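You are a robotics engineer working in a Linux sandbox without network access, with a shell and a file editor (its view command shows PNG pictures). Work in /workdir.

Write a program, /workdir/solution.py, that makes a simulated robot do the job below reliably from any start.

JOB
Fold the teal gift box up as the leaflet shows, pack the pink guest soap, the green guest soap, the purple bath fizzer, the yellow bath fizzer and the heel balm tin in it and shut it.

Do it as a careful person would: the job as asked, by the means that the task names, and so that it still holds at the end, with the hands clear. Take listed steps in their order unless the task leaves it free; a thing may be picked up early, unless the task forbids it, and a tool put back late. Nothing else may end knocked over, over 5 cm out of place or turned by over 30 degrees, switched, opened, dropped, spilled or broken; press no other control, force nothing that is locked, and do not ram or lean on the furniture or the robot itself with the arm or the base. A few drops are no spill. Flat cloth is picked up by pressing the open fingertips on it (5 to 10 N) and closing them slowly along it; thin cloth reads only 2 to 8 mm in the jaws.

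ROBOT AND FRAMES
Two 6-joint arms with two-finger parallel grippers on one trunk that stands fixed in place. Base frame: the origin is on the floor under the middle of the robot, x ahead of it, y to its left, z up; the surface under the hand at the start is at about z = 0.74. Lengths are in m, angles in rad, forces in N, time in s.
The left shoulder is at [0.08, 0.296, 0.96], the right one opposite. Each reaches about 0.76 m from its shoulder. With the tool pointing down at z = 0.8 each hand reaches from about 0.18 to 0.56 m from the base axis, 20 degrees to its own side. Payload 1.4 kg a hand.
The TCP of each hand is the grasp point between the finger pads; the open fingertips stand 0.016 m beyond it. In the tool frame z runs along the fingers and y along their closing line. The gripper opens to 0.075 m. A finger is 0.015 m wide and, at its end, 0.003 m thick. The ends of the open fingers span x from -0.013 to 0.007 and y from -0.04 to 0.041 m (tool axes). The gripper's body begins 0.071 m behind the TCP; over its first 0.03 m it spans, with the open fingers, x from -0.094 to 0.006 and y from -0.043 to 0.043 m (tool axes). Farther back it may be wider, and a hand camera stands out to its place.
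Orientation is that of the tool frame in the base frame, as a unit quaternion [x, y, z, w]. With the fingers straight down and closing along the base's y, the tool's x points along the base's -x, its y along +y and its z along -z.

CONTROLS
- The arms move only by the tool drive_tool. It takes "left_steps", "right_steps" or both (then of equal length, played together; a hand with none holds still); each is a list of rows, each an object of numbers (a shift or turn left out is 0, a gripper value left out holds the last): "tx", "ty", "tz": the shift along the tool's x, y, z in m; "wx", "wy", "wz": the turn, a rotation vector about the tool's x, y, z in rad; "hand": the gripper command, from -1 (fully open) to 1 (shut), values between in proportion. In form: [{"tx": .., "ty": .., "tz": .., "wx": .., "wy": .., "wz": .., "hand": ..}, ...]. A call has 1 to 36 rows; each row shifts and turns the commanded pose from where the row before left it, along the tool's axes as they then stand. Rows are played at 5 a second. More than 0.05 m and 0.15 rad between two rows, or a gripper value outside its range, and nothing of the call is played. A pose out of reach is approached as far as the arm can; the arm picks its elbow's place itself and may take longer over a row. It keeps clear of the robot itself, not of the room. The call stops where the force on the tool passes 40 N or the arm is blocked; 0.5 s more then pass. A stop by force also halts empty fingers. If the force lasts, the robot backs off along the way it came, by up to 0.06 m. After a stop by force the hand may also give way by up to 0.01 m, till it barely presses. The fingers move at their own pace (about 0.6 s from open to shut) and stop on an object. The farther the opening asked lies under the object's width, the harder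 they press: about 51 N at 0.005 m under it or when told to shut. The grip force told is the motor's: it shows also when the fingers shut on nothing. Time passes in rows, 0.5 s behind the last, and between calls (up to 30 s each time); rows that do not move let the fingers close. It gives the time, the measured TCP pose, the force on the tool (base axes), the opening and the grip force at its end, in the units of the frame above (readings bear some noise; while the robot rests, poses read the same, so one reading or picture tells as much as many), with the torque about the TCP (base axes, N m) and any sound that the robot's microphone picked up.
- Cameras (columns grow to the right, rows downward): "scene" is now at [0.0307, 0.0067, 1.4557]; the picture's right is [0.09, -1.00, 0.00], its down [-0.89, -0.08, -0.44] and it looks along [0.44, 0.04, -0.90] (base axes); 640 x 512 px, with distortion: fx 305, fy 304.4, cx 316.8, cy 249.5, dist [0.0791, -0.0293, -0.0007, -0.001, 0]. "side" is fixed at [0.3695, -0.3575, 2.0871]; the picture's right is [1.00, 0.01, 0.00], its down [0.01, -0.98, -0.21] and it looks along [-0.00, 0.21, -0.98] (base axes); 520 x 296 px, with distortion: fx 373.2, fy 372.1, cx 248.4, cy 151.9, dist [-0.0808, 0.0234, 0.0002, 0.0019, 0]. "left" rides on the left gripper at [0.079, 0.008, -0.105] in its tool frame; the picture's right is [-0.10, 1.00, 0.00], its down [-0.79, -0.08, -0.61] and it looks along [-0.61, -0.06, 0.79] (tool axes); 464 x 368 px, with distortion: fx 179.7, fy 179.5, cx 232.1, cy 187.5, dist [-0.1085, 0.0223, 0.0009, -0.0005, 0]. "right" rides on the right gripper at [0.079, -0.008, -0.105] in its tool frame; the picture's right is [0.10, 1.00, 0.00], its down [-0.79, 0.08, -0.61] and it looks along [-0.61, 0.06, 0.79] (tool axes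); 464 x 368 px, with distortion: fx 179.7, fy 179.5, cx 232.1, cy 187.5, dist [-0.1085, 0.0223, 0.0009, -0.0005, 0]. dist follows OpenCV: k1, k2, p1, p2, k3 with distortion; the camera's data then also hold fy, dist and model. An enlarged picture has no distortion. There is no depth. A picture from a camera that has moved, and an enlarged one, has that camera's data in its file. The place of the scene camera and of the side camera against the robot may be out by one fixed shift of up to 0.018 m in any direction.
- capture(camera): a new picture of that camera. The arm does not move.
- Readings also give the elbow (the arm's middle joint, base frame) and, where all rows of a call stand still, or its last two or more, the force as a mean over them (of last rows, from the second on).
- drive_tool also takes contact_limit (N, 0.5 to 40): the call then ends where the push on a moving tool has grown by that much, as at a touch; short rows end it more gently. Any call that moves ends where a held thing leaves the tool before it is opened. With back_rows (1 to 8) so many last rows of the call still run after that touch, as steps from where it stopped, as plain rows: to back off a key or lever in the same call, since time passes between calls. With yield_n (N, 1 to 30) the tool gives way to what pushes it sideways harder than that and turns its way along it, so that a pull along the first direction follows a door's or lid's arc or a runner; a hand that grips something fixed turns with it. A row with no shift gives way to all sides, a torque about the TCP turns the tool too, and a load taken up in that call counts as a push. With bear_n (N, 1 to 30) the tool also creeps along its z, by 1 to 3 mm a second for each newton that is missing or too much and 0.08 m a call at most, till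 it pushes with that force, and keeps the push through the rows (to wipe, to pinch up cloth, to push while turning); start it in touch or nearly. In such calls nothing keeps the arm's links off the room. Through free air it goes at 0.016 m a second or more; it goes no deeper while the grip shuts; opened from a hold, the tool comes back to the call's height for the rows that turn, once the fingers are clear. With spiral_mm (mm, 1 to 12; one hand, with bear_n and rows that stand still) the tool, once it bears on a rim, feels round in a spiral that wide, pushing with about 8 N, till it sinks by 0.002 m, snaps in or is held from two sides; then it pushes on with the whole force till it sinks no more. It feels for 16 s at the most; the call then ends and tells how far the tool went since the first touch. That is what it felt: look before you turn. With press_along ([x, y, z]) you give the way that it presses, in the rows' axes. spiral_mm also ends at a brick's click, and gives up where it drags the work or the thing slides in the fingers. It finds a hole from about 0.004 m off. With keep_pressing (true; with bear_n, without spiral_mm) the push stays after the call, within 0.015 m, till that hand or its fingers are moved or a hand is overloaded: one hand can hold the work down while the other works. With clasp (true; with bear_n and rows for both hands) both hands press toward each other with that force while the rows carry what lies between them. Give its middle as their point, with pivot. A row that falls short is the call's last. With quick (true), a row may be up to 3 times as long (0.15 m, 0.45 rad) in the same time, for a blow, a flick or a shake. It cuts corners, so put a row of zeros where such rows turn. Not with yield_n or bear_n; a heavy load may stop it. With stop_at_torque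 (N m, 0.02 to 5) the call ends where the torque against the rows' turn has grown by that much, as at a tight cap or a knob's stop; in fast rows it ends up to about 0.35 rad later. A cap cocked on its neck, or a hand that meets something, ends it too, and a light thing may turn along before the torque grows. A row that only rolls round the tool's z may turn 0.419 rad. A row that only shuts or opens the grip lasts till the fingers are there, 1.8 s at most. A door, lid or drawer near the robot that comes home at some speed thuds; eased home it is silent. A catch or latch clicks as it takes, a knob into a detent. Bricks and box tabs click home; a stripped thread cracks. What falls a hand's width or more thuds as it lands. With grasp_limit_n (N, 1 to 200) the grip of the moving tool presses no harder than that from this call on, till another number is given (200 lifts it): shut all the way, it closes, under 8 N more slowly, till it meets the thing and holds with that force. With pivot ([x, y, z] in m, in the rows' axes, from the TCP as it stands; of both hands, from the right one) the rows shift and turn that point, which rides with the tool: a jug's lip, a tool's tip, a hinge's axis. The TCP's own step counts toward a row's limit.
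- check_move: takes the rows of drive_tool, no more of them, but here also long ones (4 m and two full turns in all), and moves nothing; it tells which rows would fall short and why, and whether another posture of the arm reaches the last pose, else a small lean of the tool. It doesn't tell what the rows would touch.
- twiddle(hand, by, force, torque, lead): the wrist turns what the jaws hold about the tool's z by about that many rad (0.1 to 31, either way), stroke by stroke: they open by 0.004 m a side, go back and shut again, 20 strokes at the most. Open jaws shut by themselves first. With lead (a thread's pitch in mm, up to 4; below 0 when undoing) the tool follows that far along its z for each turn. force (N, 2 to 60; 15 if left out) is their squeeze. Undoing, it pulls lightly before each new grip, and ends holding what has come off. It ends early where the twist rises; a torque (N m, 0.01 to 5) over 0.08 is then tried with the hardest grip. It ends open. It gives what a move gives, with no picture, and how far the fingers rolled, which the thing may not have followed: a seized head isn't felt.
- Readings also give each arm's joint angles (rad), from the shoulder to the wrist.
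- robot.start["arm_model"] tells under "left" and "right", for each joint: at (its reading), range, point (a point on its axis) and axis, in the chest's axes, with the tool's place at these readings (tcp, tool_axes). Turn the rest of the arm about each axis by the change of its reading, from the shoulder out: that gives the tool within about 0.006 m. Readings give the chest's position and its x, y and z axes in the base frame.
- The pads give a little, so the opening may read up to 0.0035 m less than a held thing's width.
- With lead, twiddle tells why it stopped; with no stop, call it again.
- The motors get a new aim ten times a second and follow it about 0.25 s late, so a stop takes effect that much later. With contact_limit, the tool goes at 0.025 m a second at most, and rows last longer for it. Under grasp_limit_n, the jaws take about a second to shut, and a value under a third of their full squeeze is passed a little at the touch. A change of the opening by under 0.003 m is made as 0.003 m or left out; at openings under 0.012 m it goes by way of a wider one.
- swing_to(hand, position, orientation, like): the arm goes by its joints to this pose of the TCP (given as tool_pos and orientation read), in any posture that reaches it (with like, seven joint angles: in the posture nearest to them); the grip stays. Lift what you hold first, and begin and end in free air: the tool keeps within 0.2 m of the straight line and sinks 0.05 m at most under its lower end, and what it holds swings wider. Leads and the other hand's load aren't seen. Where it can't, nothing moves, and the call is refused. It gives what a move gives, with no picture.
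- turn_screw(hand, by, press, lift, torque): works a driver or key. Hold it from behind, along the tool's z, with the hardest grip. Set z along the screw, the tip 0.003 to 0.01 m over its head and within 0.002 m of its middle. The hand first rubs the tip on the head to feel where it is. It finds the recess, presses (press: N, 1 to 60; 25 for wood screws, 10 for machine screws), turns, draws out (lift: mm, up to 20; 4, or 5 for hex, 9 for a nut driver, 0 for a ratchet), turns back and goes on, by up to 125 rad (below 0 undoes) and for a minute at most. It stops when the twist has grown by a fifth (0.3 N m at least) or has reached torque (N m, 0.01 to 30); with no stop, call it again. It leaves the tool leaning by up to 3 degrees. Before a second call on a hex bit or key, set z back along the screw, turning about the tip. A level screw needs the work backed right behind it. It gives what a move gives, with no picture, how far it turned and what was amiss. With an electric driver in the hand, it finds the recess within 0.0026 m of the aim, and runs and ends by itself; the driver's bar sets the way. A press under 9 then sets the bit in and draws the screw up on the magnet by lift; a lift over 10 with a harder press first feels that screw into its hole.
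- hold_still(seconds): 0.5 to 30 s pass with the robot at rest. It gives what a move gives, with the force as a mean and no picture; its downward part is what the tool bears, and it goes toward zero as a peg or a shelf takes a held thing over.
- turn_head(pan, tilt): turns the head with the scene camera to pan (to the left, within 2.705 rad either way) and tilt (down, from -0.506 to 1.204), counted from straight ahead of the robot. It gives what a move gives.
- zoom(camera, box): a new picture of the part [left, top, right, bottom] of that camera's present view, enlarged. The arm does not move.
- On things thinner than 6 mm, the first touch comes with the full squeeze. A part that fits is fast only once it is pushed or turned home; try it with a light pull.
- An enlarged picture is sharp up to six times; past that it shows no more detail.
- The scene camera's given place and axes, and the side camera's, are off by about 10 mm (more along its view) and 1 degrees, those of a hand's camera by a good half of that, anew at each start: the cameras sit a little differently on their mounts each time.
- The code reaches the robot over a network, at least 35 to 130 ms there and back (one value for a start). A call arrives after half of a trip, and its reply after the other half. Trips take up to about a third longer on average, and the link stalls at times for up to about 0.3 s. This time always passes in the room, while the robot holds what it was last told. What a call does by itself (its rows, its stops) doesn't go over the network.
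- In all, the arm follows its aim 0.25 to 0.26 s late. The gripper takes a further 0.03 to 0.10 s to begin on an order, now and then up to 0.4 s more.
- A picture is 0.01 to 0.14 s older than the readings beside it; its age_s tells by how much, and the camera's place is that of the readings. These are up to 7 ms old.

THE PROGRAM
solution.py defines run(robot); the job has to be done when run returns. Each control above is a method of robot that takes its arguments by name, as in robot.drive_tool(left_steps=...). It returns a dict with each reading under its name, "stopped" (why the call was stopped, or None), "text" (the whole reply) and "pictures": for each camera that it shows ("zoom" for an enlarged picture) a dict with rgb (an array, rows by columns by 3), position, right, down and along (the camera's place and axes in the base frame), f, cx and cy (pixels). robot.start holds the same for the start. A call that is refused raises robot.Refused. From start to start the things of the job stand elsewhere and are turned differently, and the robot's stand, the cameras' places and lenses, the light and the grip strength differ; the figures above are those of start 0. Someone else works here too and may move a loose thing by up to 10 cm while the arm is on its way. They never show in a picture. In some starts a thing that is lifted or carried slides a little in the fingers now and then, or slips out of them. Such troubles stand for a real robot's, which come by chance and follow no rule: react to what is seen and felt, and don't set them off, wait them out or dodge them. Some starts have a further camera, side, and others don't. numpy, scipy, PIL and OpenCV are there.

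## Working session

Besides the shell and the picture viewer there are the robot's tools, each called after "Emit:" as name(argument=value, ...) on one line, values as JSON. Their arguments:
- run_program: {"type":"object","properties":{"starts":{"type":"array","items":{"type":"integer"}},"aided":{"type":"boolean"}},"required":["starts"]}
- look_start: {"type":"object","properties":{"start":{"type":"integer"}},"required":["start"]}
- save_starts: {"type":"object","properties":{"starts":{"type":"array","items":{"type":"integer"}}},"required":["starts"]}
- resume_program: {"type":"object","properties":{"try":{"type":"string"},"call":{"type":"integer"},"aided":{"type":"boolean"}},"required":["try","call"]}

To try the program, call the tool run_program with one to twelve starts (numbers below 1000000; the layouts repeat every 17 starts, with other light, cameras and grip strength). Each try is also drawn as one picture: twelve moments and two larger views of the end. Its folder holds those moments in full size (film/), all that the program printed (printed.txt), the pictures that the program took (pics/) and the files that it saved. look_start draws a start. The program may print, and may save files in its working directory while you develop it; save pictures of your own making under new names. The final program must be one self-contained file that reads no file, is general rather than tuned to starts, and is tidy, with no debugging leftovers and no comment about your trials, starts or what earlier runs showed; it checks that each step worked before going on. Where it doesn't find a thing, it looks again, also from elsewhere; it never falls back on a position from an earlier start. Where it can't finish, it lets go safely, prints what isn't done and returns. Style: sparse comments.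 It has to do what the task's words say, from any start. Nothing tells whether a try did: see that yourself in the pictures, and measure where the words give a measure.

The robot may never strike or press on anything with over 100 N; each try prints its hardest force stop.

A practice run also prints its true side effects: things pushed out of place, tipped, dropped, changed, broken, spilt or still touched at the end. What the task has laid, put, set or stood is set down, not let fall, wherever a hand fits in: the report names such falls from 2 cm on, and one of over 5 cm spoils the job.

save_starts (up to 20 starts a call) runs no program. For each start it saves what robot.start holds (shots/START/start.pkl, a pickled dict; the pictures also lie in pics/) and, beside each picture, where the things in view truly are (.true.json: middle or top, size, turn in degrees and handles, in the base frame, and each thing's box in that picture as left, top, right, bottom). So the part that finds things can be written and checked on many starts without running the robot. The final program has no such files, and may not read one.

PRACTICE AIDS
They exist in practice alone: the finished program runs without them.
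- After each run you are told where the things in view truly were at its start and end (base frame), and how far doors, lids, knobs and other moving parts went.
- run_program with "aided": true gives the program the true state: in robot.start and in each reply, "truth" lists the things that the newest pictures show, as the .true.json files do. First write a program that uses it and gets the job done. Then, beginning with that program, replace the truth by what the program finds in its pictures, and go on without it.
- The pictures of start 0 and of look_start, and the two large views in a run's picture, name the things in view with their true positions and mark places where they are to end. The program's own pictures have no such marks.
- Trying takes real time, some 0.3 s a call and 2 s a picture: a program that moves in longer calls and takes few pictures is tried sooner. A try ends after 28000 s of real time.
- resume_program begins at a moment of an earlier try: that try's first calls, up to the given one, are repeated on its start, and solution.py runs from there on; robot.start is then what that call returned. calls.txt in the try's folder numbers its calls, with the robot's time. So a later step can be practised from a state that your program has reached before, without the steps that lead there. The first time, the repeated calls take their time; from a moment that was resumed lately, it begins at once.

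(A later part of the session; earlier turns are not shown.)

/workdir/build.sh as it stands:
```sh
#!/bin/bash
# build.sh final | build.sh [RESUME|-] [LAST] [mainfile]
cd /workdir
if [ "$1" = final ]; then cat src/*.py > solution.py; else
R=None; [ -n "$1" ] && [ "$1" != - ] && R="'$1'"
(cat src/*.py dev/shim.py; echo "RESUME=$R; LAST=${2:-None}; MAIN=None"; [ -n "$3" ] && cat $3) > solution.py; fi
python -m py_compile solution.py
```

Emit:
resume_program(try="108_start311", call=222, aided=true)

```text
start 311: the program ran to its end; ended at 572 s after 70 calls; force stops 0; side effects: gift tray was pushed out of place; picture: runs/112_start311/film.png
truly, at the start (base frame, m): teal gift box middle [0.441, -0.243, 0.741], turned 174.0 degrees; pink guest soap middle [0.451, 0.084, 0.753], turned -82.0 degrees; teal gift box inside top [0.441, -0.245, 0.743], turned 174.0 degrees; green guest soap middle [0.54, 0.009, 0.753], turned -82.0 degrees; purple bath fizzer middle [0.458, 0.002, 0.753], turned -85.0 degrees; yellow bath fizzer middle [0.532, 0.091, 0.753], turned -85.0 degrees; heel balm tin middle [0.616, 0.059, 0.753], turned -85.0 degrees; teal gift box right front ear middle [0.336, -0.124, 0.741], turned to -0.0 degrees (shut 90.0, open 0.0); teal gift box right side middle [0.325, -0.231, 0.741], turned to 0.0 degrees (shut 90.0, open 0.0); teal gift box front wall middle [0.453, -0.136, 0.741], turned to -0.0 degrees (shut 90.0, open 0.0); teal gift box wall top middle [0.455, -0.108, 0.741], turned to -0.0 degrees (shut 90.0, open 0.0); teal gift box inner wall middle [0.458, -0.079, 0.741], turned to -0.0 degrees (shut 90.0, open 0.0); teal gift box right back ear middle [0.314, -0.337, 0.741], turned to 0.0 degrees (shut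 90.0, open 0.0); teal gift box back wall middle [0.43, -0.35, 0.741], turned to -0.0 degrees (shut 90.0, open 0.0); teal gift box left front ear middle [0.569, -0.148, 0.741], turned to -0.0 degrees (shut 90.0, open 0.0); teal gift box left side middle [0.558, -0.255, 0.741], turned to 0.0 degrees (shut 90.0, open 0.0)
truly, at the end (base frame, m): teal gift box middle [0.39, -0.203, 0.742], turned 177.0 degrees; pink guest soap middle [0.401, 0.143, 0.753], turned -81.0 degrees; teal gift box inside top [0.39, -0.204, 0.743], turned 177.0 degrees; green guest soap middle [0.49, 0.069, 0.753], turned -82.0 degrees; purple bath fizzer middle [0.408, 0.061, 0.753], turned -85.0 degrees; yellow bath fizzer middle [0.482, 0.15, 0.753], turned -85.0 degrees; heel balm tin middle [0.566, 0.117, 0.753], turned -85.0 degrees; teal gift box left back ear middle [0.448, -0.286, 0.767], turned to 85.8 degrees (shut 90.0, open 0.0); teal gift box left side middle [0.481, -0.208, 0.767], turned to 89.7 degrees (shut 90.0, open 0.0); teal gift box back wall middle [0.384, -0.31, 0.742], turned to -0.0 degrees (shut 90.0, open 0.0); teal gift box right back ear middle [0.322, -0.279, 0.767], turned to 86.2 degrees (shut 90.0, open 0.0); teal gift box left lid wing middle [0.484, -0.421, 0.742], turned to 0.1 degrees (shut 90.0, open 0.0); teal gift box left front ear middle [0.456, -0.128, 0.767], turned to 89.6 degrees (shut 90.0, open 0.0); teal gift box lid middle [0.378, -0.412, 0.741], turned to 0.0 degrees (shut 90.0, open 0.0); teal gift box wall top middle [0.394, -0.124, 0.792], turned to 94.5 degrees (shut 90.0, open 0.0); teal gift box inner wall middle [0.394, -0.128, 0.767], turned to 84.7 degrees (shut 90.0, open 0.0)
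truly, parts that move: teal gift box right front ear turns from 90 (shut) to 0 (open) degrees: -0 at the start, -8.6 to 149.6 on the way, 89.6 at the end; teal gift box right side turns from 90 (shut) to 0 (open) degrees: 0 at the start, 0 to 140.3 on the way, 89.7 at the end; teal gift box front wall turns from 90 (shut) to 0 (open) degrees: -0 at the start, -0.1 to 90.7 on the way, 89.5 at the end; teal gift box wall top turns from 90 (shut) to 0 (open) degrees: -0 at the start, -0.3 to 101.9 on the way, 94.5 at the end; teal gift box inner wall turns from 90 (shut) to 0 (open) degrees: -0 at the start, -1.4 to 105.8 on the way, 84.7 at the end; teal gift box right back ear turns from 90 (shut) to 0 (open) degrees: 0 at the start, -8.8 to 148.9 on the way, 86.2 at the end; teal gift box back wall turns from 90 (shut) to 0 (open) degrees: -0 at the start, -0.3 to 1.6 on the way, -0 at the end; teal gift box left front ear turns from 90 (shut) to 0 (open) degrees: -0 at the start, -14.7 to 150.1 on the way, 89.6 at the end
5@255 6@292
```

```bash
cd /workdir && grep -v "approach\|hold_base" runs/112_start311/trace.txt | cut -c1-170
```

```text
#230 crease_top  l -10,158,20 e=-0,-1,2 F=-0,1,1 w=2.3/31 inner=33 top=6 
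#231 crease_top  l -8,148,51 e=2,-1,3 F=1,-2,-0 w=2.5/30 front=30 inner=20 top=0 
#232 crease_top  l -12,124,30 e=-2,-3,8 F=-2,2,3 w=2.9/30 front=33 inner=6 top=10 
#233 crease_top  l -11,131,11 e=-1,-2,4 F=-1,1,10 w=3.0/27 front=-0 inner=18 nfe=94 top=95 
#234 release  l -24,129,67 e=2,5,-4 F=-3,6,-1 w=19.2/0 front=17 inner=22 nfe=87 top=51 
#235 release  r -7,-54,68 e=-1,2,-2 F=0,-0,-2 w=16.0/0 [390,-206,-3 t0]  
#236 persist  l -109,534,199 e=-1,3,-1 F=-3,-1,-2 w=30.0/0  
#237 look zoom   
   fit 379,-188,-3 moved[ 0.3 -1.5  0.1] err[ 0.1 -0.5  0. ] mis=0.000 d=0.3 ns81 fs85 inner72/22 ffe110/87 nfe108/87 fbe90/86? nbe53/86 front17
#246 crease_top  l -9,137,45 e=1,-1,1 F=-0,-0,0 w=2.3/30  
#247 crease_top  l -10,149,46 e=0,0,-2 F=1,-4,-2 w=2.3/31 front=24 inner=4 top=24 
#248 crease_top  l -13,130,21 e=-3,3,-1 F=-1,2,1 w=2.9/30 front=19 inner=-1 top=32 
#249 crease_top  l -12,131,11 e=-2,-1,4 F=0,2,10 w=2.7/30 front=-0 inner=9 ns=84 top=102 
#250 crease_top hold_still   
#251 crease_top  l -14,119,42 e=-4,11,-2 F=1,1,0 w=2.5/29 front=46 inner=6 ns=82 top=66 
#252 crease_top hold_still  front=40 top=72 
#253 crease_top  l -7,112,105 e=3,6,-4 F=-1,1,-1 w=29.5/0 front=17 inner=11 top=58 
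#254 look zoom   
   fit 380,-187,-3 moved[ 0.6  0.6 -0.2] err[ 0.7  0.1 -0.2] mis=0.000 d=0.3 ns81 fs85? inner23/11 ffe110/87? nfe105/87 fbe90/86? nbe55/86 front14/17
#255  hold_still   
MARK 5 255 t 509.7
#260 roll_over  l -13,122,39 e=-3,1,-0 F=-3,1,1 w=74.9/0  
#261 roll_over  l -12,101,38 e=-2,2,1 F=-1,1,1 w=74.9/0  
#262 roll_over  l -12,85,55 e=-2,3,-7 F=4,1,-4 w=75.0/1 front=41 
#263 roll_over  l -12,76,59 e=-2,6,-8 F=-2,6,-3 w=75.0/1 front=58 
#264 roll_over  l -12,60,64 e=-2,-0,-3 F=-0,4,-2 w=75.0/2 front=89 ffe=93 nfe=95 top=55 
#265 roll_over  l -12,65,58 e=-2,-0,1 F=2,3,0 w=52.6/1 front=91 ffe=95 nfe=98 
#266 roll_over  l -11,67,48 e=-1,2,-3 F=-0,1,1 w=49.6/0 front=87 inner=21 ffe=93 nfe=94 ns=85 top=69 
#267 roll_over  l -12,71,38 e=-2,7,-6 F=-2,3,6 w=46.9/2 front=85 inner=30 ffe=89 nfe=89 ns=90 top=88 
#268 roll_over  l -9,69,27 e=1,-2,6 F=1,-0,-1 w=26.4/3 r 5,-42,13 e=5,3,9 F=0,-0,-0 w=0.0/38 [391,-207,-3 t0] front=89 inner=56 top=97 stopped in row 7 (left hand): the h
#269 roll_over  l -11,69,24 e=-1,-2,3 F=-3,5,5 w=26.2/2 r 3,-48,7 e=3,-3,3 F=1,-3,21 w=0.0/38  
#270 draw_home  l -15,68,10 e=-5,-3,-7 F=1,-2,5 w=29.3/0 inner=60 
#271 draw_home  l -16,82,10 e=-6,4,-7 F=-1,2,-2 w=8.6/50 [390,-203,-3 t0] front=90 inner=106 top=74 
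#272 seat_tabs  l -16,82,10 e=-6,4,-7 F=-2,1,2 w=8.9/17  
#273 seat_tabs  r 77,65,83 e=-3,-3,-9 F=-3,-0,-1 w=0.0/39 fs=89 
#274 seat_tabs swing_to r 77,68,88 e=-2,-0,-4 F=-0,1,-1 w=0.0/39  
#275 seat_tabs  r 79,69,92 e=-0,0,-1 F=0,0,1 w=0.0/39  
#276 seat_tabs  r 71,72,64 e=-0,-2,-0 F=-6,-1,1 w=0.0/39  
#277 seat_tabs  r 71,73,65 e=-0,-2,1 F=-2,-1,-1 w=0.0/38  
#278 seat_tabs  r 72,73,67 e=2,-1,2 F=5,0,-1 w=0.0/39  
#279 seat_tabs  r 71,74,62 e=1,-1,3 F=-3,-1,0 w=0.0/38  
#280 seat_tabs  r 70,74,60 e=1,-1,1 F=0,1,0 w=0.0/39  
#281 seat_tabs  r 71,74,58 e=3,-2,3 F=3,-0,9 w=0.0/39  
#282 seat_tabs  r 72,74,59 e=4,-2,4 F=5,-1,18 w=0.0/38  
#283 seat_tabs  r 72,75,60 e=4,-1,5 F=-1,-4,25 w=0.0/39 inner=100 top=80 heard: click, click
#284 seat_tabs  l -15,79,10 e=-5,1,-7 F=2,-3,2 w=9.3/6 inner=98 top=82 
#285 seat_tabs  l -15,80,10 e=-5,2,-7 F=0,0,-1 w=28.3/0 inner=87 top=92 
#286 seat_tabs  r 72,73,70 e=-0,-0,1 F=-8,-1,1 w=0.0/38 inner=85 top=94 
#287 seat_tabs  r 80,-80,93 e=1,2,1 F=-2,0,-0 w=0.0/38  
#288 seat_tabs  l -15,79,85 e=-5,1,-7 F=-0,2,-2 w=28.3/0  
#289 seat_tabs  l -109,528,199 e=0,-1,-1 F=-1,-1,-1 w=28.3/0  
#290 look zoom   
   fit 379,-184,-3 moved[-0.8 -0.6 -0.2] err[ 0.   0.  -0.4] mis=0.000 d=0.3 ns89 fs90 inner17/85 ffe110/90? nfe110/90? fbe86 nbe45/86 front90
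#291 look zoom   
   fit 379,-184,-3 moved[-0.5  0.1  0.1] err[-0.4  0.2 -0.3] mis=0.000 d=0.2 fbe87 nbe48/86
#292  hold_still   
MARK 6 292 t 571.6
```

```bash
cd /workdir && ./build.sh final && awk 'length>120' src/*.py | head && python -c "import solution"
```

```text
(no output)
```

Emit:
run_program(starts=[1033,1034,1035,1036,1037,1038,1039,1040,1041,1042,1043,1049], aided=false)

```text
start 1033: the program ran to its end; ended at 1145 s after 604 calls; force stops 1, the hardest at 40 N; side effects: none; picture: runs/113_start1033/film.png
truly, at the start (base frame, m): teal gift box middle [0.317, -0.194, 0.741], turned -158.0 degrees; pink guest soap middle [0.26, 0.17, 0.753], turned -87.0 degrees; teal gift box inside top [0.318, -0.195, 0.743], turned -158.0 degrees; green guest soap middle [0.342, 0.088, 0.753], turned -87.0 degrees; purple bath fizzer middle [0.26, 0.088, 0.753], turned -90.0 degrees; yellow bath fizzer middle [0.342, 0.17, 0.753], turned -90.0 degrees; heel balm tin middle [0.422, 0.13, 0.753], turned -90.0 degrees; soap tray middle [0.34, 0.13, 0.745], turned -90.0 degrees; teal gift box front wall middle [0.276, -0.095, 0.741], turned to -0.0 degrees (shut 90.0, open 0.0); teal gift box wall top middle [0.265, -0.068, 0.741], turned to -0.0 degrees (shut 90.0, open 0.0); teal gift box inner wall middle [0.255, -0.042, 0.741], turned to -0.0 degrees (shut 90.0, open 0.0); teal gift box right front ear middle [0.168, -0.139, 0.741], turned to -0.0 degrees (shut 90.0, open 0.0); teal gift box left front ear middle [0.385, -0.05, 0.741], turned to -0.0 degrees (shut 90.0, open 0.0); teal gift box right side middle [0.209, -0.238, 0.741], turned to 0.0 degrees (shut 90.0, open 0.0); teal gift box left side middle [0.426, -0.149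, 0.741], turned to 0.0 degrees (shut 90.0, open 0.0); teal gift box back wall middle [0.358, -0.293, 0.741], turned to -0.0 degrees (shut 90.0, open 0.0)
truly, at the end (base frame, m): teal gift box middle [0.481, -0.141, 0.741], turned -178.0 degrees; pink guest soap middle [0.26, 0.17, 0.753], turned -87.0 degrees; teal gift box inside top [0.481, -0.143, 0.743], turned -178.0 degrees; green guest soap middle [0.429, -0.049, 0.758], turned 91.0 degrees; purple bath fizzer middle [0.482, -0.177, 0.752], turned -43.0 degrees; yellow bath fizzer middle [0.429, -0.168, 0.752], turned -89.0 degrees; heel balm tin middle [0.53, -0.166, 0.752], turned -89.0 degrees; teal gift box lid flap middle [0.487, -0.382, 0.886], turned to 58.7 degrees (shut 90.0, open 0.0); teal gift box right lid wing middle [0.402, -0.317, 0.836], turned to 101.6 degrees (shut 90.0, open 0.0); soap tray middle [0.34, 0.13, 0.745], turned -90.0 degrees; teal gift box lid middle [0.485, -0.324, 0.819], turned to -0.9 degrees (shut 90.0, open 0.0); yellow t-shirt middle [0.609, 0.35, 0.782], its own corners (two of the hem, then the upper outer ends) [[0.609, 0.423, 0.745], [0.623, 0.35, 0.745], [0.516, 0.296, 0.745], [0.694, 0.399, 0.745]], the middle of its top edge [0.6, 0.27, 0.751], 19% lying open; small washing basket middle [0.61, 0.35, 0.782], turned -180.0 degrees; teal gift box left lid wing middle [0.568, -0.313, 0.836], turned to 101.8 degrees (shut 90.0, open 0.0); teal gift box right back ear middle [0.42, -0.222, 0.767], turned to 86.3 degrees (shut 90.0, open 0.0); teal gift box back wall middle [0.483, -0.243, 0.757], turned to 38.0 degrees (shut 90.0, open 0.0)
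truly, parts that move: teal gift box front wall turns from 90 (shut) to 0 (open) degrees: -0 at the start, -0.2 to 91.1 on the way, 89.4 at the end; teal gift box wall top turns from 90 (shut) to 0 (open) degrees: -0 at the start, -1.1 to 96.1 on the way, 89.6 at the end; teal gift box inner wall turns from 90 (shut) to 0 (open) degrees: -0 at the start, -0 to 109.1 on the way, 89.6 at the end; teal gift box right front ear turns from 90 (shut) to 0 (open) degrees: -0 at the start, -12.5 to 149 on the way, 89.6 at the end; teal gift box left front ear turns from 90 (shut) to 0 (open) degrees: -0 at the start, -8.8 to 147.8 on the way, 89.6 at the end; teal gift box right side turns from 90 (shut) to 0 (open) degrees: 0 at the start, 0 to 142.2 on the way, 89.5 at the end; teal gift box left side turns from 90 (shut) to 0 (open) degrees: 0 at the start, 0 to 140.4 on the way, 90.3 at the end; teal gift box back wall turns from 90 (shut) to 0 (open) degrees: -0 at the start, -0.8 to 40.8 on the way, 38 at the end
Stopped: the heel balm tin is out of reach. Not done: pack the treats; shut the lid; put the tray back.

start 1034: the program ran to its end; ended at 1164 s after 598 calls; force stops 1, the hardest at 40 N; side effects: none; picture: runs/113_start1034/film.png
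truly, at the start (base frame, m): teal gift box middle [0.399, -0.158, 0.741], turned -172.0 degrees; pink guest soap middle [0.31, 0.17, 0.753], turned -87.0 degrees; teal gift box inside top [0.399, -0.16, 0.743], turned -172.0 degrees; green guest soap middle [0.392, 0.088, 0.753], turned -87.0 degrees; purple bath fizzer middle [0.31, 0.088, 0.753], turned -90.0 degrees; yellow bath fizzer middle [0.392, 0.17, 0.753], turned -90.0 degrees; heel balm tin middle [0.472, 0.13, 0.753], turned -90.0 degrees; soap tray middle [0.39, 0.13, 0.745], turned -90.0 degrees; teal gift box right side middle [0.283, -0.174, 0.741], turned to 0.0 degrees (shut 90.0, open 0.0); teal gift box right front ear middle [0.269, -0.067, 0.741], turned to -0.0 degrees (shut 90.0, open 0.0); teal gift box front wall middle [0.385, -0.052, 0.741], turned to -0.0 degrees (shut 90.0, open 0.0); teal gift box wall top middle [0.381, -0.023, 0.741], turned to -0.0 degrees (shut 90.0, open 0.0); teal gift box right back ear middle [0.297, -0.28, 0.741], turned to 0.0 degrees (shut 90.0, open 0.0); teal gift box inner wall middle [0.377, 0.005, 0.741], turned to -0.0 degrees (shut 90.0, open 0.0); teal gift box back wall middle [0.413, -0.264, 0.741], turned to -0.0 degrees (shut 90.0, open 0.0); teal gift box left side middle [0.515, -0.142, 0.741], turned to 0.0 degrees (shut 90.0, open 0.0)
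truly, at the end (base frame, m): teal gift box middle [0.4, -0.086, 0.741], turned -179.0 degrees; pink guest soap middle [0.364, -0.058, 0.752], turned -87.0 degrees; teal gift box inside top [0.4, -0.088, 0.743], turned -179.0 degrees; green guest soap middle [0.433, -0.059, 0.752], turned -89.0 degrees; purple bath fizzer middle [0.4, -0.122, 0.752], turned -88.0 degrees; yellow bath fizzer middle [0.349, -0.113, 0.752], turned -88.0 degrees; heel balm tin middle [0.449, -0.11, 0.752], turned -88.0 degrees; soap tray middle [0.39, 0.13, 0.745], turned -90.0 degrees; yellow t-shirt middle [0.659, 0.349, 0.782], its own corners (two of the hem, then the upper outer ends) [[0.659, 0.423, 0.745], [0.673, 0.35, 0.745], [0.566, 0.296, 0.745], [0.744, 0.399, 0.745]], the middle of its top edge [0.65, 0.27, 0.751], 19% lying open; small washing basket middle [0.66, 0.35, 0.782], turned 180.0 degrees; teal gift box right back ear middle [0.339, -0.166, 0.767], turned to 89.5 degrees (shut 90.0, open 0.0); teal gift box wall top middle [0.398, -0.008, 0.792], turned to 91.3 degrees (shut 90.0, open 0.0); teal gift box right front ear middle [0.336, -0.009, 0.767], turned to 89.6 degrees (shut 90.0, open 0.0); teal gift box back wall middle [0.402, -0.169, 0.767], turned to 87.7 degrees (shut 90.0, open 0.0); teal gift box front wall middle [0.398, -0.004, 0.767], turned to 89.4 degrees (shut 90.0, open 0.0); teal gift box inner wall middle [0.399, -0.012, 0.767], turned to 87.9 degrees (shut 90.0, open 0.0)
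truly, parts that move: teal gift box right side turns from 90 (shut) to 0 (open) degrees: 0 at the start, 0 to 138 on the way, 89.7 at the end; teal gift box right front ear turns from 90 (shut) to 0 (open) degrees: -0 at the start, -4.9 to 150.1 on the way, 89.6 at the end; teal gift box front wall turns from 90 (shut) to 0 (open) degrees: -0 at the start, -0.1 to 91 on the way, 89.4 at the end; teal gift box wall top turns from 90 (shut) to 0 (open) degrees: -0 at the start, -0.4 to 97.2 on the way, 91.3 at the end; teal gift box right back ear turns from 90 (shut) to 0 (open) degrees: 0 at the start, -5 to 149.3 on the way, 89.5 at the end; teal gift box inner wall turns from 90 (shut) to 0 (open) degrees: -0 at the start, -0.1 to 108.2 on the way, 87.9 at the end; teal gift box back wall turns from 90 (shut) to 0 (open) degrees: -0 at the start, -0.1 to 90.5 on the way, 87.7 at the end; teal gift box left side turns from 90 (shut) to 0 (open) degrees: 0 at the start, 0 to 141.8 on the way, 90.4 at the end
The box is folded, packed and shut.

start 1035: the program ran to its end; ended at 1143 s after 592 calls; force stops 1, the hardest at 40 N; side effects: none; picture: runs/113_start1035/film.png
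truly, at the start (base frame, m): teal gift box middle [0.41, -0.134, 0.741], turned -175.0 degrees; pink guest soap middle [0.31, 0.22, 0.753], turned -87.0 degrees; teal gift box inside top [0.41, -0.135, 0.743], turned -175.0 degrees; green guest soap middle [0.392, 0.138, 0.753], turned -87.0 degrees; purple bath fizzer middle [0.31, 0.138, 0.753], turned -90.0 degrees; yellow bath fizzer middle [0.392, 0.22, 0.753], turned -90.0 degrees; heel balm tin middle [0.472, 0.18, 0.753], turned -90.0 degrees; soap tray middle [0.39, 0.18, 0.745], turned -90.0 degrees; teal gift box right front ear middle [0.285, -0.036, 0.741], turned to -0.0 degrees (shut 90.0, open 0.0); teal gift box right side middle [0.293, -0.143, 0.741], turned to 0.0 degrees (shut 90.0, open 0.0); teal gift box inner wall middle [0.397, 0.03, 0.741], turned to -0.0 degrees (shut 90.0, open 0.0); teal gift box wall top middle [0.399, 0.002, 0.741], turned to -0.0 degrees (shut 90.0, open 0.0); teal gift box front wall middle [0.401, -0.027, 0.741], turned to -0.0 degrees (shut 90.0, open 0.0); teal gift box right back ear middle [0.302, -0.25, 0.741], turned to 0.0 degrees (shut 90.0, open 0.0); teal gift box back wall middle [0.419, -0.241, 0.741], turned to -0.0 degrees (shut 90.0, open 0.0); teal gift box left front ear middle [0.518, -0.017, 0.741], turned to -0.0 degrees (shut 90.0, open 0.0)
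truly, at the end (base frame, m): teal gift box middle [0.398, -0.084, 0.741], turned -178.0 degrees; pink guest soap middle [0.362, -0.059, 0.752], turned -89.0 degrees; teal gift box inside top [0.399, -0.086, 0.743], turned -178.0 degrees; green guest soap middle [0.435, -0.056, 0.752], turned -87.0 degrees; purple bath fizzer middle [0.399, -0.121, 0.752], turned -89.0 degrees; yellow bath fizzer middle [0.347, -0.112, 0.752], turned -88.0 degrees; heel balm tin middle [0.45, -0.11, 0.752], turned -89.0 degrees; soap tray middle [0.39, 0.18, 0.745], turned -90.0 degrees; teal gift box wall top middle [0.396, -0.006, 0.792], turned to 90.8 degrees (shut 90.0, open 0.0); teal gift box front wall middle [0.396, -0.002, 0.767], turned to 89.4 degrees (shut 90.0, open 0.0); yellow t-shirt middle [0.659, 0.4, 0.782], its own corners (two of the hem, then the upper outer ends) [[0.659, 0.473, 0.745], [0.673, 0.4, 0.745], [0.566, 0.346, 0.745], [0.744, 0.449, 0.745]], the middle of its top edge [0.65, 0.32, 0.751], 19% lying open; teal gift box inner wall middle [0.396, -0.01, 0.767], turned to 88.5 degrees (shut 90.0, open 0.0); teal gift box lid flap middle [0.396, -0.014, 0.765], turned to 85.0 degrees (shut 90.0, open 0.0); small washing basket middle [0.66, 0.4, 0.782], turned -180.0 degrees; teal gift box left front ear middle [0.458, -0.004, 0.767], turned to 89.6 degrees (shut 90.0, open 0.0)
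truly, parts that move: teal gift box right front ear turns from 90 (shut) to 0 (open) degrees: -0 at the start, -8 to 149.8 on the way, 89.6 at the end; teal gift box right side turns from 90 (shut) to 0 (open) degrees: 0 at the start, 0 to 140.1 on the way, 89.7 at the end; teal gift box inner wall turns from 90 (shut) to 0 (open) degrees: -0 at the start, -1.3 to 107.4 on the way, 88.5 at the end; teal gift box wall top turns from 90 (shut) to 0 (open) degrees: -0 at the start, -0.3 to 97.4 on the way, 90.8 at the end; teal gift box front wall turns from 90 (shut) to 0 (open) degrees: -0 at the start, -0.1 to 91 on the way, 89.4 at the end; teal gift box right back ear turns from 90 (shut) to 0 (open) degrees: 0 at the start, -8.2 to 148.7 on the way, 89.5 at the end; teal gift box back wall turns from 90 (shut) to 0 (open) degrees: -0 at the start, -0.3 to 90.5 on the way, 87.7 at the end; teal gift box left front ear turns from 90 (shut) to 0 (open) degrees: -0 at the start, -22.6 to 149.4 on the way, 89.6 at the end
The box is folded, packed and shut.

start 1036: the program ran to its end; ended at 1097 s after 563 calls; force stops 1, the hardest at 40 N; side effects: none; picture: runs/113_start1036/film.png
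truly, at the start (base frame, m): teal gift box middle [0.395, -0.282, 0.741], turned 162.0 degrees; pink guest soap middle [0.309, 0.174, 0.753], turned -89.0 degrees; teal gift box inside top [0.395, -0.284, 0.743], turned 162.0 degrees; green guest soap middle [0.388, 0.089, 0.753], turned -89.0 degrees; purple bath fizzer middle [0.306, 0.093, 0.753], turned -92.0 degrees; yellow bath fizzer middle [0.391, 0.171, 0.753], turned -92.0 degrees; heel balm tin middle [0.469, 0.128, 0.753], turned -92.0 degrees; teal gift box right front ear middle [0.316, -0.144, 0.741], turned to -0.0 degrees (shut 90.0, open 0.0); teal gift box front wall middle [0.428, -0.18, 0.741], turned to -0.0 degrees (shut 90.0, open 0.0); teal gift box right side middle [0.284, -0.247, 0.741], turned to 0.0 degrees (shut 90.0, open 0.0); teal gift box wall top middle [0.437, -0.152, 0.741], turned to -0.0 degrees (shut 90.0, open 0.0); teal gift box inner wall middle [0.445, -0.125, 0.741], turned to -0.0 degrees (shut 90.0, open 0.0); teal gift box right back ear middle [0.251, -0.348, 0.741], turned to 0.0 degrees (shut 90.0, open 0.0); teal gift box left front ear middle [0.539, -0.215, 0.741], turned to -0.0 degrees (shut 90.0, open 0.0); teal gift box back wall middle [0.363, -0.384, 0.741], turned to -0.0 degrees (shut 90.0, open 0.0); teal gift box left side middle [0.507, -0.318, 0.741], turned to 0.0 degrees (shut 90.0, open 0.0)
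truly, at the end (base frame, m): teal gift box middle [0.399, -0.084, 0.741], turned -180.0 degrees; pink guest soap middle [0.361, -0.056, 0.752], turned -89.0 degrees; teal gift box inside top [0.399, -0.086, 0.743], turned -180.0 degrees; green guest soap middle [0.432, -0.057, 0.752], turned -89.0 degrees; purple bath fizzer middle [0.398, -0.121, 0.752], turned -76.0 degrees; yellow bath fizzer middle [0.348, -0.112, 0.752], turned -91.0 degrees; heel balm tin middle [0.446, -0.109, 0.752], turned -89.0 degrees; soap tray middle [0.387, 0.131, 0.745], turned -92.0 degrees; yellow t-shirt middle [0.659, 0.349, 0.782], its own corners (two of the hem, then the upper outer ends) [[0.659, 0.423, 0.745], [0.673, 0.35, 0.745], [0.566, 0.296, 0.745], [0.744, 0.399, 0.745]], the middle of its top edge [0.65, 0.27, 0.751], 19% lying open; small washing basket middle [0.66, 0.35, 0.782], turned 180.0 degrees; teal gift box wall top middle [0.399, -0.006, 0.792], turned to 91.5 degrees (shut 90.0, open 0.0); teal gift box front wall middle [0.399, -0.003, 0.767], turned to 89.4 degrees (shut 90.0, open 0.0); teal gift box inner wall middle [0.399, -0.01, 0.767], turned to 87.7 degrees (shut 90.0, open 0.0); teal gift box lid flap middle [0.399, -0.014, 0.765], turned to 85.0 degrees (shut 90.0, open 0.0); teal gift box left front ear middle [0.461, -0.006, 0.767], turned to 89.6 degrees (shut 90.0, open 0.0); teal gift box right back ear middle [0.336, -0.163, 0.767], turned to 89.5 degrees (shut 90.0, open 0.0)
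truly, parts that move: teal gift box right front ear turns from 90 (shut) to 0 (open) degrees: -0 at the start, -9.5 to 149.4 on the way, 89.6 at the end; teal gift box front wall turns from 90 (shut) to 0 (open) degrees: -0 at the start, -0.1 to 91 on the way, 89.4 at the end; teal gift box right side turns from 90 (shut) to 0 (open) degrees: 0 at the start, 0 to 140.8 on the way, 89.5 at the end; teal gift box wall top turns from 90 (shut) to 0 (open) degrees: -0 at the start, -0.3 to 96.6 on the way, 91.5 at the end; teal gift box inner wall turns from 90 (shut) to 0 (open) degrees: -0 at the start, -0 to 108.9 on the way, 87.7 at the end; teal gift box right back ear turns from 90 (shut) to 0 (open) degrees: 0 at the start, -9.7 to 148.2 on the way, 89.5 at the end; teal gift box left front ear turns from 90 (shut) to 0 (open) degrees: -0 at the start, -14.6 to 148.6 on the way, 89.6 at the end; teal gift box back wall turns from 90 (shut) to 0 (open) degrees: -0 at the start, -0.3 to 90.5 on the way, 87.8 at the end
The box is folded, packed and shut.

start 1037: the program ran to its end; ended at 1237 s after 639 calls; force stops 0; side effects: none; picture: runs/113_start1037/film.png
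truly, at the start (base frame, m): teal gift box middle [0.372, -0.137, 0.741], turned 171.0 degrees; pink guest soap middle [0.31, 0.22, 0.753], turned -87.0 degrees; teal gift box inside top [0.372, -0.139, 0.743], turned 171.0 degrees; green guest soap middle [0.392, 0.138, 0.753], turned -87.0 degrees; purple bath fizzer middle [0.31, 0.138, 0.753], turned -90.0 degrees; yellow bath fizzer middle [0.392, 0.22, 0.753], turned -90.0 degrees; heel balm tin middle [0.472, 0.18, 0.753], turned -90.0 degrees; teal gift box right side middle [0.256, -0.118, 0.741], turned to 0.0 degrees (shut 90.0, open 0.0); teal gift box right front ear middle [0.273, -0.012, 0.741], turned to -0.0 degrees (shut 90.0, open 0.0); teal gift box front wall middle [0.389, -0.031, 0.741], turned to -0.0 degrees (shut 90.0, open 0.0); teal gift box right back ear middle [0.239, -0.224, 0.741], turned to 0.0 degrees (shut 90.0, open 0.0); teal gift box wall top middle [0.393, -0.002, 0.741], turned to -0.0 degrees (shut 90.0, open 0.0); soap tray middle [0.39, 0.18, 0.745], turned -90.0 degrees; teal gift box inner wall middle [0.398, 0.026, 0.741], turned to -0.0 degrees (shut 90.0, open 0.0); teal gift box back wall middle [0.355, -0.243, 0.741], turned to -0.0 degrees (shut 90.0, open 0.0); teal gift box left side middle [0.488, -0.155, 0.741], turned to 0.0 degrees (shut 90.0, open 0.0)
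truly, at the end (base frame, m): teal gift box middle [0.395, -0.091, 0.741], turned -179.0 degrees; pink guest soap middle [0.359, -0.064, 0.752], turned -86.0 degrees; teal gift box inside top [0.396, -0.092, 0.743], turned -179.0 degrees; green guest soap middle [0.429, -0.062, 0.752], turned -89.0 degrees; purple bath fizzer middle [0.397, -0.129, 0.752], turned -89.0 degrees; yellow bath fizzer middle [0.343, -0.117, 0.752], turned -85.0 degrees; heel balm tin middle [0.445, -0.115, 0.752], turned -90.0 degrees; soap tray middle [0.39, 0.18, 0.745], turned -90.0 degrees; teal gift box wall top middle [0.394, -0.012, 0.793], turned to 90.2 degrees (shut 90.0, open 0.0); teal gift box right front ear middle [0.332, -0.013, 0.767], turned to 89.6 degrees (shut 90.0, open 0.0); yellow t-shirt middle [0.659, 0.4, 0.782], its own corners (two of the hem, then the upper outer ends) [[0.659, 0.473, 0.745], [0.673, 0.4, 0.745], [0.566, 0.346, 0.745], [0.744, 0.449, 0.745]], the middle of its top edge [0.65, 0.32, 0.751], 19% lying open; teal gift box front wall middle [0.394, -0.009, 0.767], turned to 89.4 degrees (shut 90.0, open 0.0); teal gift box inner wall middle [0.394, -0.016, 0.767], turned to 89.0 degrees (shut 90.0, open 0.0); small washing basket middle [0.66, 0.4, 0.782], turned -180.0 degrees; teal gift box lid flap middle [0.394, -0.02, 0.765], turned to 85.5 degrees (shut 90.0, open 0.0); teal gift box left front ear middle [0.456, -0.011, 0.767], turned to 89.6 degrees (shut 90.0, open 0.0)
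truly, parts that move: teal gift box right side turns from 90 (shut) to 0 (open) degrees: 0 at the start, 0 to 144 on the way, 89.6 at the end; teal gift box right front ear turns from 90 (shut) to 0 (open) degrees: -0 at the start, -16.6 to 149.5 on the way, 89.6 at the end; teal gift box front wall turns from 90 (shut) to 0 (open) degrees: -0 at the start, -0.1 to 90.5 on the way, 89.4 at the end; teal gift box right back ear turns from 90 (shut) to 0 (open) degrees: 0 at the start, -16.9 to 147.7 on the way, 89.5 at the end; teal gift box wall top turns from 90 (shut) to 0 (open) degrees: -0 at the start, -0.3 to 94.6 on the way, 90.2 at the end; teal gift box inner wall turns from 90 (shut) to 0 (open) degrees: -0 at the start, -0 to 108.6 on the way, 89 at the end; teal gift box back wall turns from 90 (shut) to 0 (open) degrees: -0 at the start, -0.5 to 90.5 on the way, 88.2 at the end; teal gift box left side turns from 90 (shut) to 0 (open) degrees: 0 at the start, 0 to 141.9 on the way, 90.6 at the end
The box is folded, packed and shut.

start 1038: the program ran to its end; ended at 1110 s after 557 calls; force stops 2, the hardest at 40 N; side effects: none; picture: runs/113_start1038/film.png
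truly, at the start (base frame, m): teal gift box middle [0.427, -0.32, 0.741], turned 178.0 degrees; pink guest soap middle [0.6, -0.019, 0.753], turned 95.0 degrees; teal gift box inside top [0.427, -0.322, 0.743], turned 178.0 degrees; green guest soap middle [0.516, 0.061, 0.753], turned 95.0 degrees; purple bath fizzer middle [0.598, 0.063, 0.753], turned 92.0 degrees; yellow bath fizzer middle [0.518, -0.021, 0.753], turned 92.0 degrees; heel balm tin middle [0.437, 0.017, 0.753], turned 92.0 degrees; teal gift box right front ear middle [0.315, -0.208, 0.741], turned to -0.0 degrees (shut 90.0, open 0.0); teal gift box right side middle [0.31, -0.315, 0.741], turned to 0.0 degrees (shut 90.0, open 0.0); teal gift box front wall middle [0.432, -0.213, 0.741], turned to -0.0 degrees (shut 90.0, open 0.0); teal gift box wall top middle [0.433, -0.184, 0.741], turned to -0.0 degrees (shut 90.0, open 0.0); teal gift box inner wall middle [0.434, -0.156, 0.741], turned to -0.0 degrees (shut 90.0, open 0.0); teal gift box right back ear middle [0.306, -0.422, 0.741], turned to 0.0 degrees (shut 90.0, open 0.0); teal gift box back wall middle [0.423, -0.427, 0.741], turned to -0.0 degrees (shut 90.0, open 0.0); teal gift box left front ear middle [0.548, -0.218, 0.741], turned to -0.0 degrees (shut 90.0, open 0.0); teal gift box left side middle [0.544, -0.325, 0.741], turned to 0.0 degrees (shut 90.0, open 0.0)
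truly, at the end (base frame, m): teal gift box middle [0.401, -0.164, 0.741], turned -178.0 degrees; pink guest soap middle [0.361, -0.132, 0.752], turned 91.0 degrees; teal gift box inside top [0.401, -0.165, 0.743], turned -178.0 degrees; green guest soap middle [0.433, -0.127, 0.752], turned 94.0 degrees; purple bath fizzer middle [0.4, -0.205, 0.752], turned 92.0 degrees; yellow bath fizzer middle [0.35, -0.195, 0.752], turned 88.0 degrees; heel balm tin middle [0.454, -0.191, 0.752], turned 94.0 degrees; teal gift box right back ear middle [0.34, -0.244, 0.767], turned to 89.5 degrees (shut 90.0, open 0.0); teal gift box back wall middle [0.403, -0.246, 0.767], turned to 87.7 degrees (shut 90.0, open 0.0); teal gift box left back ear middle [0.466, -0.24, 0.767], turned to 89.5 degrees (shut 90.0, open 0.0); soap tray middle [0.52, 0.021, 0.745], turned 91.0 degrees
truly, parts that move: teal gift box right front ear turns from 90 (shut) to 0 (open) degrees: -0 at the start, -17.2 to 148.9 on the way, 89.6 at the end; teal gift box right side turns from 90 (shut) to 0 (open) degrees: 0 at the start, 0 to 144 on the way, 89.7 at the end; teal gift box front wall turns from 90 (shut) to 0 (open) degrees: -0 at the start, -0.1 to 90.9 on the way, 89.4 at the end; teal gift box wall top turns from 90 (shut) to 0 (open) degrees: -0 at the start, -0.3 to 97.1 on the way, 91.3 at the end; teal gift box inner wall turns from 90 (shut) to 0 (open) degrees: -0 at the start, -0 to 107.4 on the way, 87.9 at the end; teal gift box right back ear turns from 90 (shut) to 0 (open) degrees: 0 at the start, -17.5 to 149.8 on the way, 89.5 at the end; teal gift box back wall turns from 90 (shut) to 0 (open) degrees: -0 at the start, -1.5 to 90.5 on the way, 87.7 at the end; teal gift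 box left front ear turns from 90 (shut) to 0 (open) degrees: -0 at the start, -11.1 to 147.9 on the way, 89.6 at the end
The box is folded, packed and shut.

start 1039: the program ran to its end; ended at 1396 s after 753 calls; force stops 0; side effects: none; picture: runs/113_start1039/film.png
truly, at the start (base frame, m): teal gift box middle [0.42, -0.166, 0.741], turned 169.0 degrees; pink guest soap middle [0.31, 0.17, 0.753], turned -87.0 degrees; teal gift box inside top [0.42, -0.167, 0.743], turned 169.0 degrees; green guest soap middle [0.392, 0.088, 0.753], turned -87.0 degrees; purple bath fizzer middle [0.31, 0.088, 0.753], turned -90.0 degrees; yellow bath fizzer middle [0.392, 0.17, 0.753], turned -90.0 degrees; heel balm tin middle [0.472, 0.13, 0.753], turned -90.0 degrees; teal gift box right front ear middle [0.325, -0.039, 0.741], turned to -0.0 degrees (shut 90.0, open 0.0); teal gift box right side middle [0.305, -0.144, 0.741], turned to 0.0 degrees (shut 90.0, open 0.0); soap tray middle [0.39, 0.13, 0.745], turned -90.0 degrees; teal gift box front wall middle [0.44, -0.06, 0.741], turned to -0.0 degrees (shut 90.0, open 0.0); teal gift box wall top middle [0.445, -0.032, 0.741], turned to -0.0 degrees (shut 90.0, open 0.0); teal gift box inner wall middle [0.45, -0.004, 0.741], turned to -0.0 degrees (shut 90.0, open 0.0); teal gift box right back ear middle [0.286, -0.249, 0.741], turned to 0.0 degrees (shut 90.0, open 0.0); teal gift box back wall middle [0.4, -0.271, 0.741], turned to -0.0 degrees (shut 90.0, open 0.0); teal gift box left front ear middle [0.555, -0.081, 0.741], turned to -0.0 degrees (shut 90.0, open 0.0)
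truly, at the end (base frame, m): teal gift box middle [0.401, -0.087, 0.741], turned -179.0 degrees; pink guest soap middle [0.369, -0.058, 0.752], turned -87.0 degrees; green guest soap middle [0.434, -0.056, 0.752], turned -89.0 degrees; purple bath fizzer middle [0.401, -0.122, 0.752], turned -89.0 degrees; yellow bath fizzer middle [0.355, -0.114, 0.752], turned -88.0 degrees; heel balm tin middle [0.451, -0.111, 0.752], turned -87.0 degrees; soap tray middle [0.39, 0.13, 0.745], turned -90.0 degrees; yellow t-shirt middle [0.659, 0.349, 0.782], its own corners (two of the hem, then the upper outer ends) [[0.659, 0.423, 0.745], [0.673, 0.35, 0.745], [0.566, 0.296, 0.745], [0.744, 0.399, 0.745]], the middle of its top edge [0.65, 0.27, 0.751], 19% lying open; small washing basket middle [0.66, 0.35, 0.782], turned 180.0 degrees; teal gift box wall top middle [0.4, -0.009, 0.793], turned to 90.2 degrees (shut 90.0, open 0.0); teal gift box right front ear middle [0.338, -0.009, 0.767], turned to 89.6 degrees (shut 90.0, open 0.0); teal gift box front wall middle [0.4, -0.005, 0.767], turned to 89.4 degrees (shut 90.0, open 0.0); teal gift box inner wall middle [0.4, -0.012, 0.767], turned to 89.0 degrees (shut 90.0, open 0.0); teal gift box lid flap middle [0.4, -0.017, 0.766], turned to 85.7 degrees (shut 90.0, open 0.0); teal gift box back wall middle [0.402, -0.17, 0.767], turned to 88.1 degrees (shut 90.0, open 0.0); teal gift box left front ear middle [0.462, -0.008, 0.767], turned to 89.6 degrees (shut 90.0, open 0.0)
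truly, parts that move: teal gift box right front ear turns from 90 (shut) to 0 (open) degrees: -0 at the start, -10.2 to 149.4 on the way, 89.6 at the end; teal gift box right side turns from 90 (shut) to 0 (open) degrees: 0 at the start, 0 to 141.1 on the way, 89.6 at the end; teal gift box front wall turns from 90 (shut) to 0 (open) degrees: -0 at the start, -0.1 to 90.9 on the way, 89.4 at the end; teal gift box wall top turns from 90 (shut) to 0 (open) degrees: -0 at the start, -0.6 to 92.5 on the way, 90.2 at the end; teal gift box inner wall turns from 90 (shut) to 0 (open) degrees: -0 at the start, -0 to 108.1 on the way, 89 at the end; teal gift box right back ear turns from 90 (shut) to 0 (open) degrees: 0 at the start, -10.4 to 148.6 on the way, 89.5 at the end; teal gift box back wall turns from 90 (shut) to 0 (open) degrees: -0 at the start, -1 to 90.5 on the way, 88.1 at the end; teal gift box left front ear turns from 90 (shut) to 0 (open) degrees: -0 at the start, -13.7 to 145.1 on the way, 89.6 at the end
The box is folded, packed and shut.

start 1040: the program ran to its end; ended at 1083 s after 551 calls; force stops 0; side effects: none; picture: runs/113_start1040/film.png
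truly, at the start (base frame, m): teal gift box middle [0.299, -0.21, 0.741], turned 177.0 degrees; pink guest soap middle [0.466, 0.097, 0.753], turned 99.0 degrees; teal gift box inside top [0.299, -0.212, 0.743], turned 177.0 degrees; green guest soap middle [0.376, 0.17, 0.753], turned 99.0 degrees; purple bath fizzer middle [0.458, 0.179, 0.753], turned 96.0 degrees; yellow bath fizzer middle [0.385, 0.089, 0.753], turned 96.0 degrees; heel balm tin middle [0.301, 0.12, 0.753], turned 96.0 degrees; teal gift box left side middle [0.416, -0.217, 0.741], turned to 0.0 degrees (shut 90.0, open 0.0); teal gift box left front ear middle [0.422, -0.11, 0.741], turned to -0.0 degrees (shut 90.0, open 0.0); teal gift box front wall middle [0.305, -0.103, 0.741], turned to -0.0 degrees (shut 90.0, open 0.0); teal gift box left back ear middle [0.41, -0.324, 0.741], turned to 0.0 degrees (shut 90.0, open 0.0); teal gift box wall top middle [0.307, -0.074, 0.741], turned to -0.0 degrees (shut 90.0, open 0.0); teal gift box back wall middle [0.293, -0.317, 0.741], turned to -0.0 degrees (shut 90.0, open 0.0); teal gift box inner wall middle [0.309, -0.046, 0.741], turned to -0.0 degrees (shut 90.0, open 0.0); teal gift box right side middle [0.182, -0.203, 0.741], turned to 0.0 degrees (shut 90.0, open 0.0); gift box leaflet middle [0.647, -0.211, 0.873], turned -83.0 degrees
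truly, at the end (base frame, m): teal gift box middle [0.399, -0.084, 0.741], turned -179.0 degrees; pink guest soap middle [0.36, -0.058, 0.752], turned 91.0 degrees; teal gift box inside top [0.399, -0.086, 0.743], turned -179.0 degrees; green guest soap middle [0.436, -0.057, 0.752], turned 91.0 degrees; purple bath fizzer middle [0.398, -0.12, 0.752], turned 97.0 degrees; yellow bath fizzer middle [0.348, -0.112, 0.752], turned 97.0 degrees; heel balm tin middle [0.452, -0.111, 0.752], turned 113.0 degrees; soap tray middle [0.383, 0.129, 0.745], turned 96.0 degrees; yellow t-shirt middle [0.609, 0.349, 0.782], its own corners (two of the hem, then the upper outer ends) [[0.609, 0.423, 0.745], [0.623, 0.35, 0.745], [0.516, 0.296, 0.745], [0.694, 0.399, 0.745]], the middle of its top edge [0.6, 0.27, 0.751], 19% lying open; small washing basket middle [0.61, 0.35, 0.782], turned 180.0 degrees; teal gift box wall top middle [0.398, -0.006, 0.792], turned to 92.3 degrees (shut 90.0, open 0.0); teal gift box right front ear middle [0.336, -0.007, 0.767], turned to 89.6 degrees (shut 90.0, open 0.0); teal gift box front wall middle [0.398, -0.003, 0.767], turned to 89.5 degrees (shut 90.0, open 0.0); teal gift box inner wall middle [0.398, -0.01, 0.767], turned to 86.9 degrees (shut 90.0, open 0.0); teal gift box lid flap middle [0.398, -0.014, 0.765], turned to 85.0 degrees (shut 90.0, open 0.0); teal gift box left front ear middle [0.46, -0.005, 0.766], turned to 89.6 degrees (shut 90.0, open 0.0)
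truly, parts that move: teal gift box left side turns from 90 (shut) to 0 (open) degrees: 0 at the start, 0 to 141.1 on the way, 91.1 at the end; teal gift box left front ear turns from 90 (shut) to 0 (open) degrees: -0 at the start, -9.7 to 148.5 on the way, 89.6 at the end; teal gift box front wall turns from 90 (shut) to 0 (open) degrees: -0 at the start, -0.1 to 90.4 on the way, 89.5 at the end; teal gift box left back ear turns from 90 (shut) to 0 (open) degrees: 0 at the start, -9.9 to 150.2 on the way, 89.5 at the end; teal gift box wall top turns from 90 (shut) to 0 (open) degrees: -0 at the start, -0.4 to 98.2 on the way, 92.3 at the end; teal gift box back wall turns from 90 (shut) to 0 (open) degrees: -0 at the start, -1.1 to 90.5 on the way, 87.7 at the end; teal gift box inner wall turns from 90 (shut) to 0 (open) degrees: -0 at the start, -0 to 108.1 on the way, 86.9 at the end; teal gift box right side turns from 90 (shut) to 0 (open) degrees: 0 at the start, 0 to 139.9 on the way, 89.7 at the end
The box is folded, packed and shut.

start 1041: the program ran to its end; ended at 1095 s after 564 calls; force stops 0; side effects: none; picture: runs/113_start1041/film.png
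truly, at the start (base frame, m): teal gift box middle [0.413, -0.161, 0.741], turned 170.0 degrees; pink guest soap middle [0.31, 0.17, 0.753], turned -87.0 degrees; teal gift box inside top [0.412, -0.163, 0.743], turned 170.0 degrees; green guest soap middle [0.392, 0.088, 0.753], turned -87.0 degrees; purple bath fizzer middle [0.31, 0.088, 0.753], turned -90.0 degrees; yellow bath fizzer middle [0.392, 0.17, 0.753], turned -90.0 degrees; heel balm tin middle [0.472, 0.13, 0.753], turned -90.0 degrees; teal gift box right side middle [0.297, -0.142, 0.741], turned to 0.0 degrees (shut 90.0, open 0.0); teal gift box right front ear middle [0.315, -0.036, 0.741], turned to -0.0 degrees (shut 90.0, open 0.0); soap tray middle [0.39, 0.13, 0.745], turned -90.0 degrees; teal gift box front wall middle [0.431, -0.055, 0.741], turned to -0.0 degrees (shut 90.0, open 0.0); teal gift box right back ear middle [0.28, -0.247, 0.741], turned to 0.0 degrees (shut 90.0, open 0.0); teal gift box wall top middle [0.436, -0.027, 0.741], turned to -0.0 degrees (shut 90.0, open 0.0); teal gift box inner wall middle [0.44, 0.001, 0.741], turned to -0.0 degrees (shut 90.0, open 0.0); teal gift box back wall middle [0.395, -0.267, 0.741], turned to -0.0 degrees (shut 90.0, open 0.0); teal gift box left side middle [0.528, -0.181, 0.741], turned to 0.0 degrees (shut 90.0, open 0.0)
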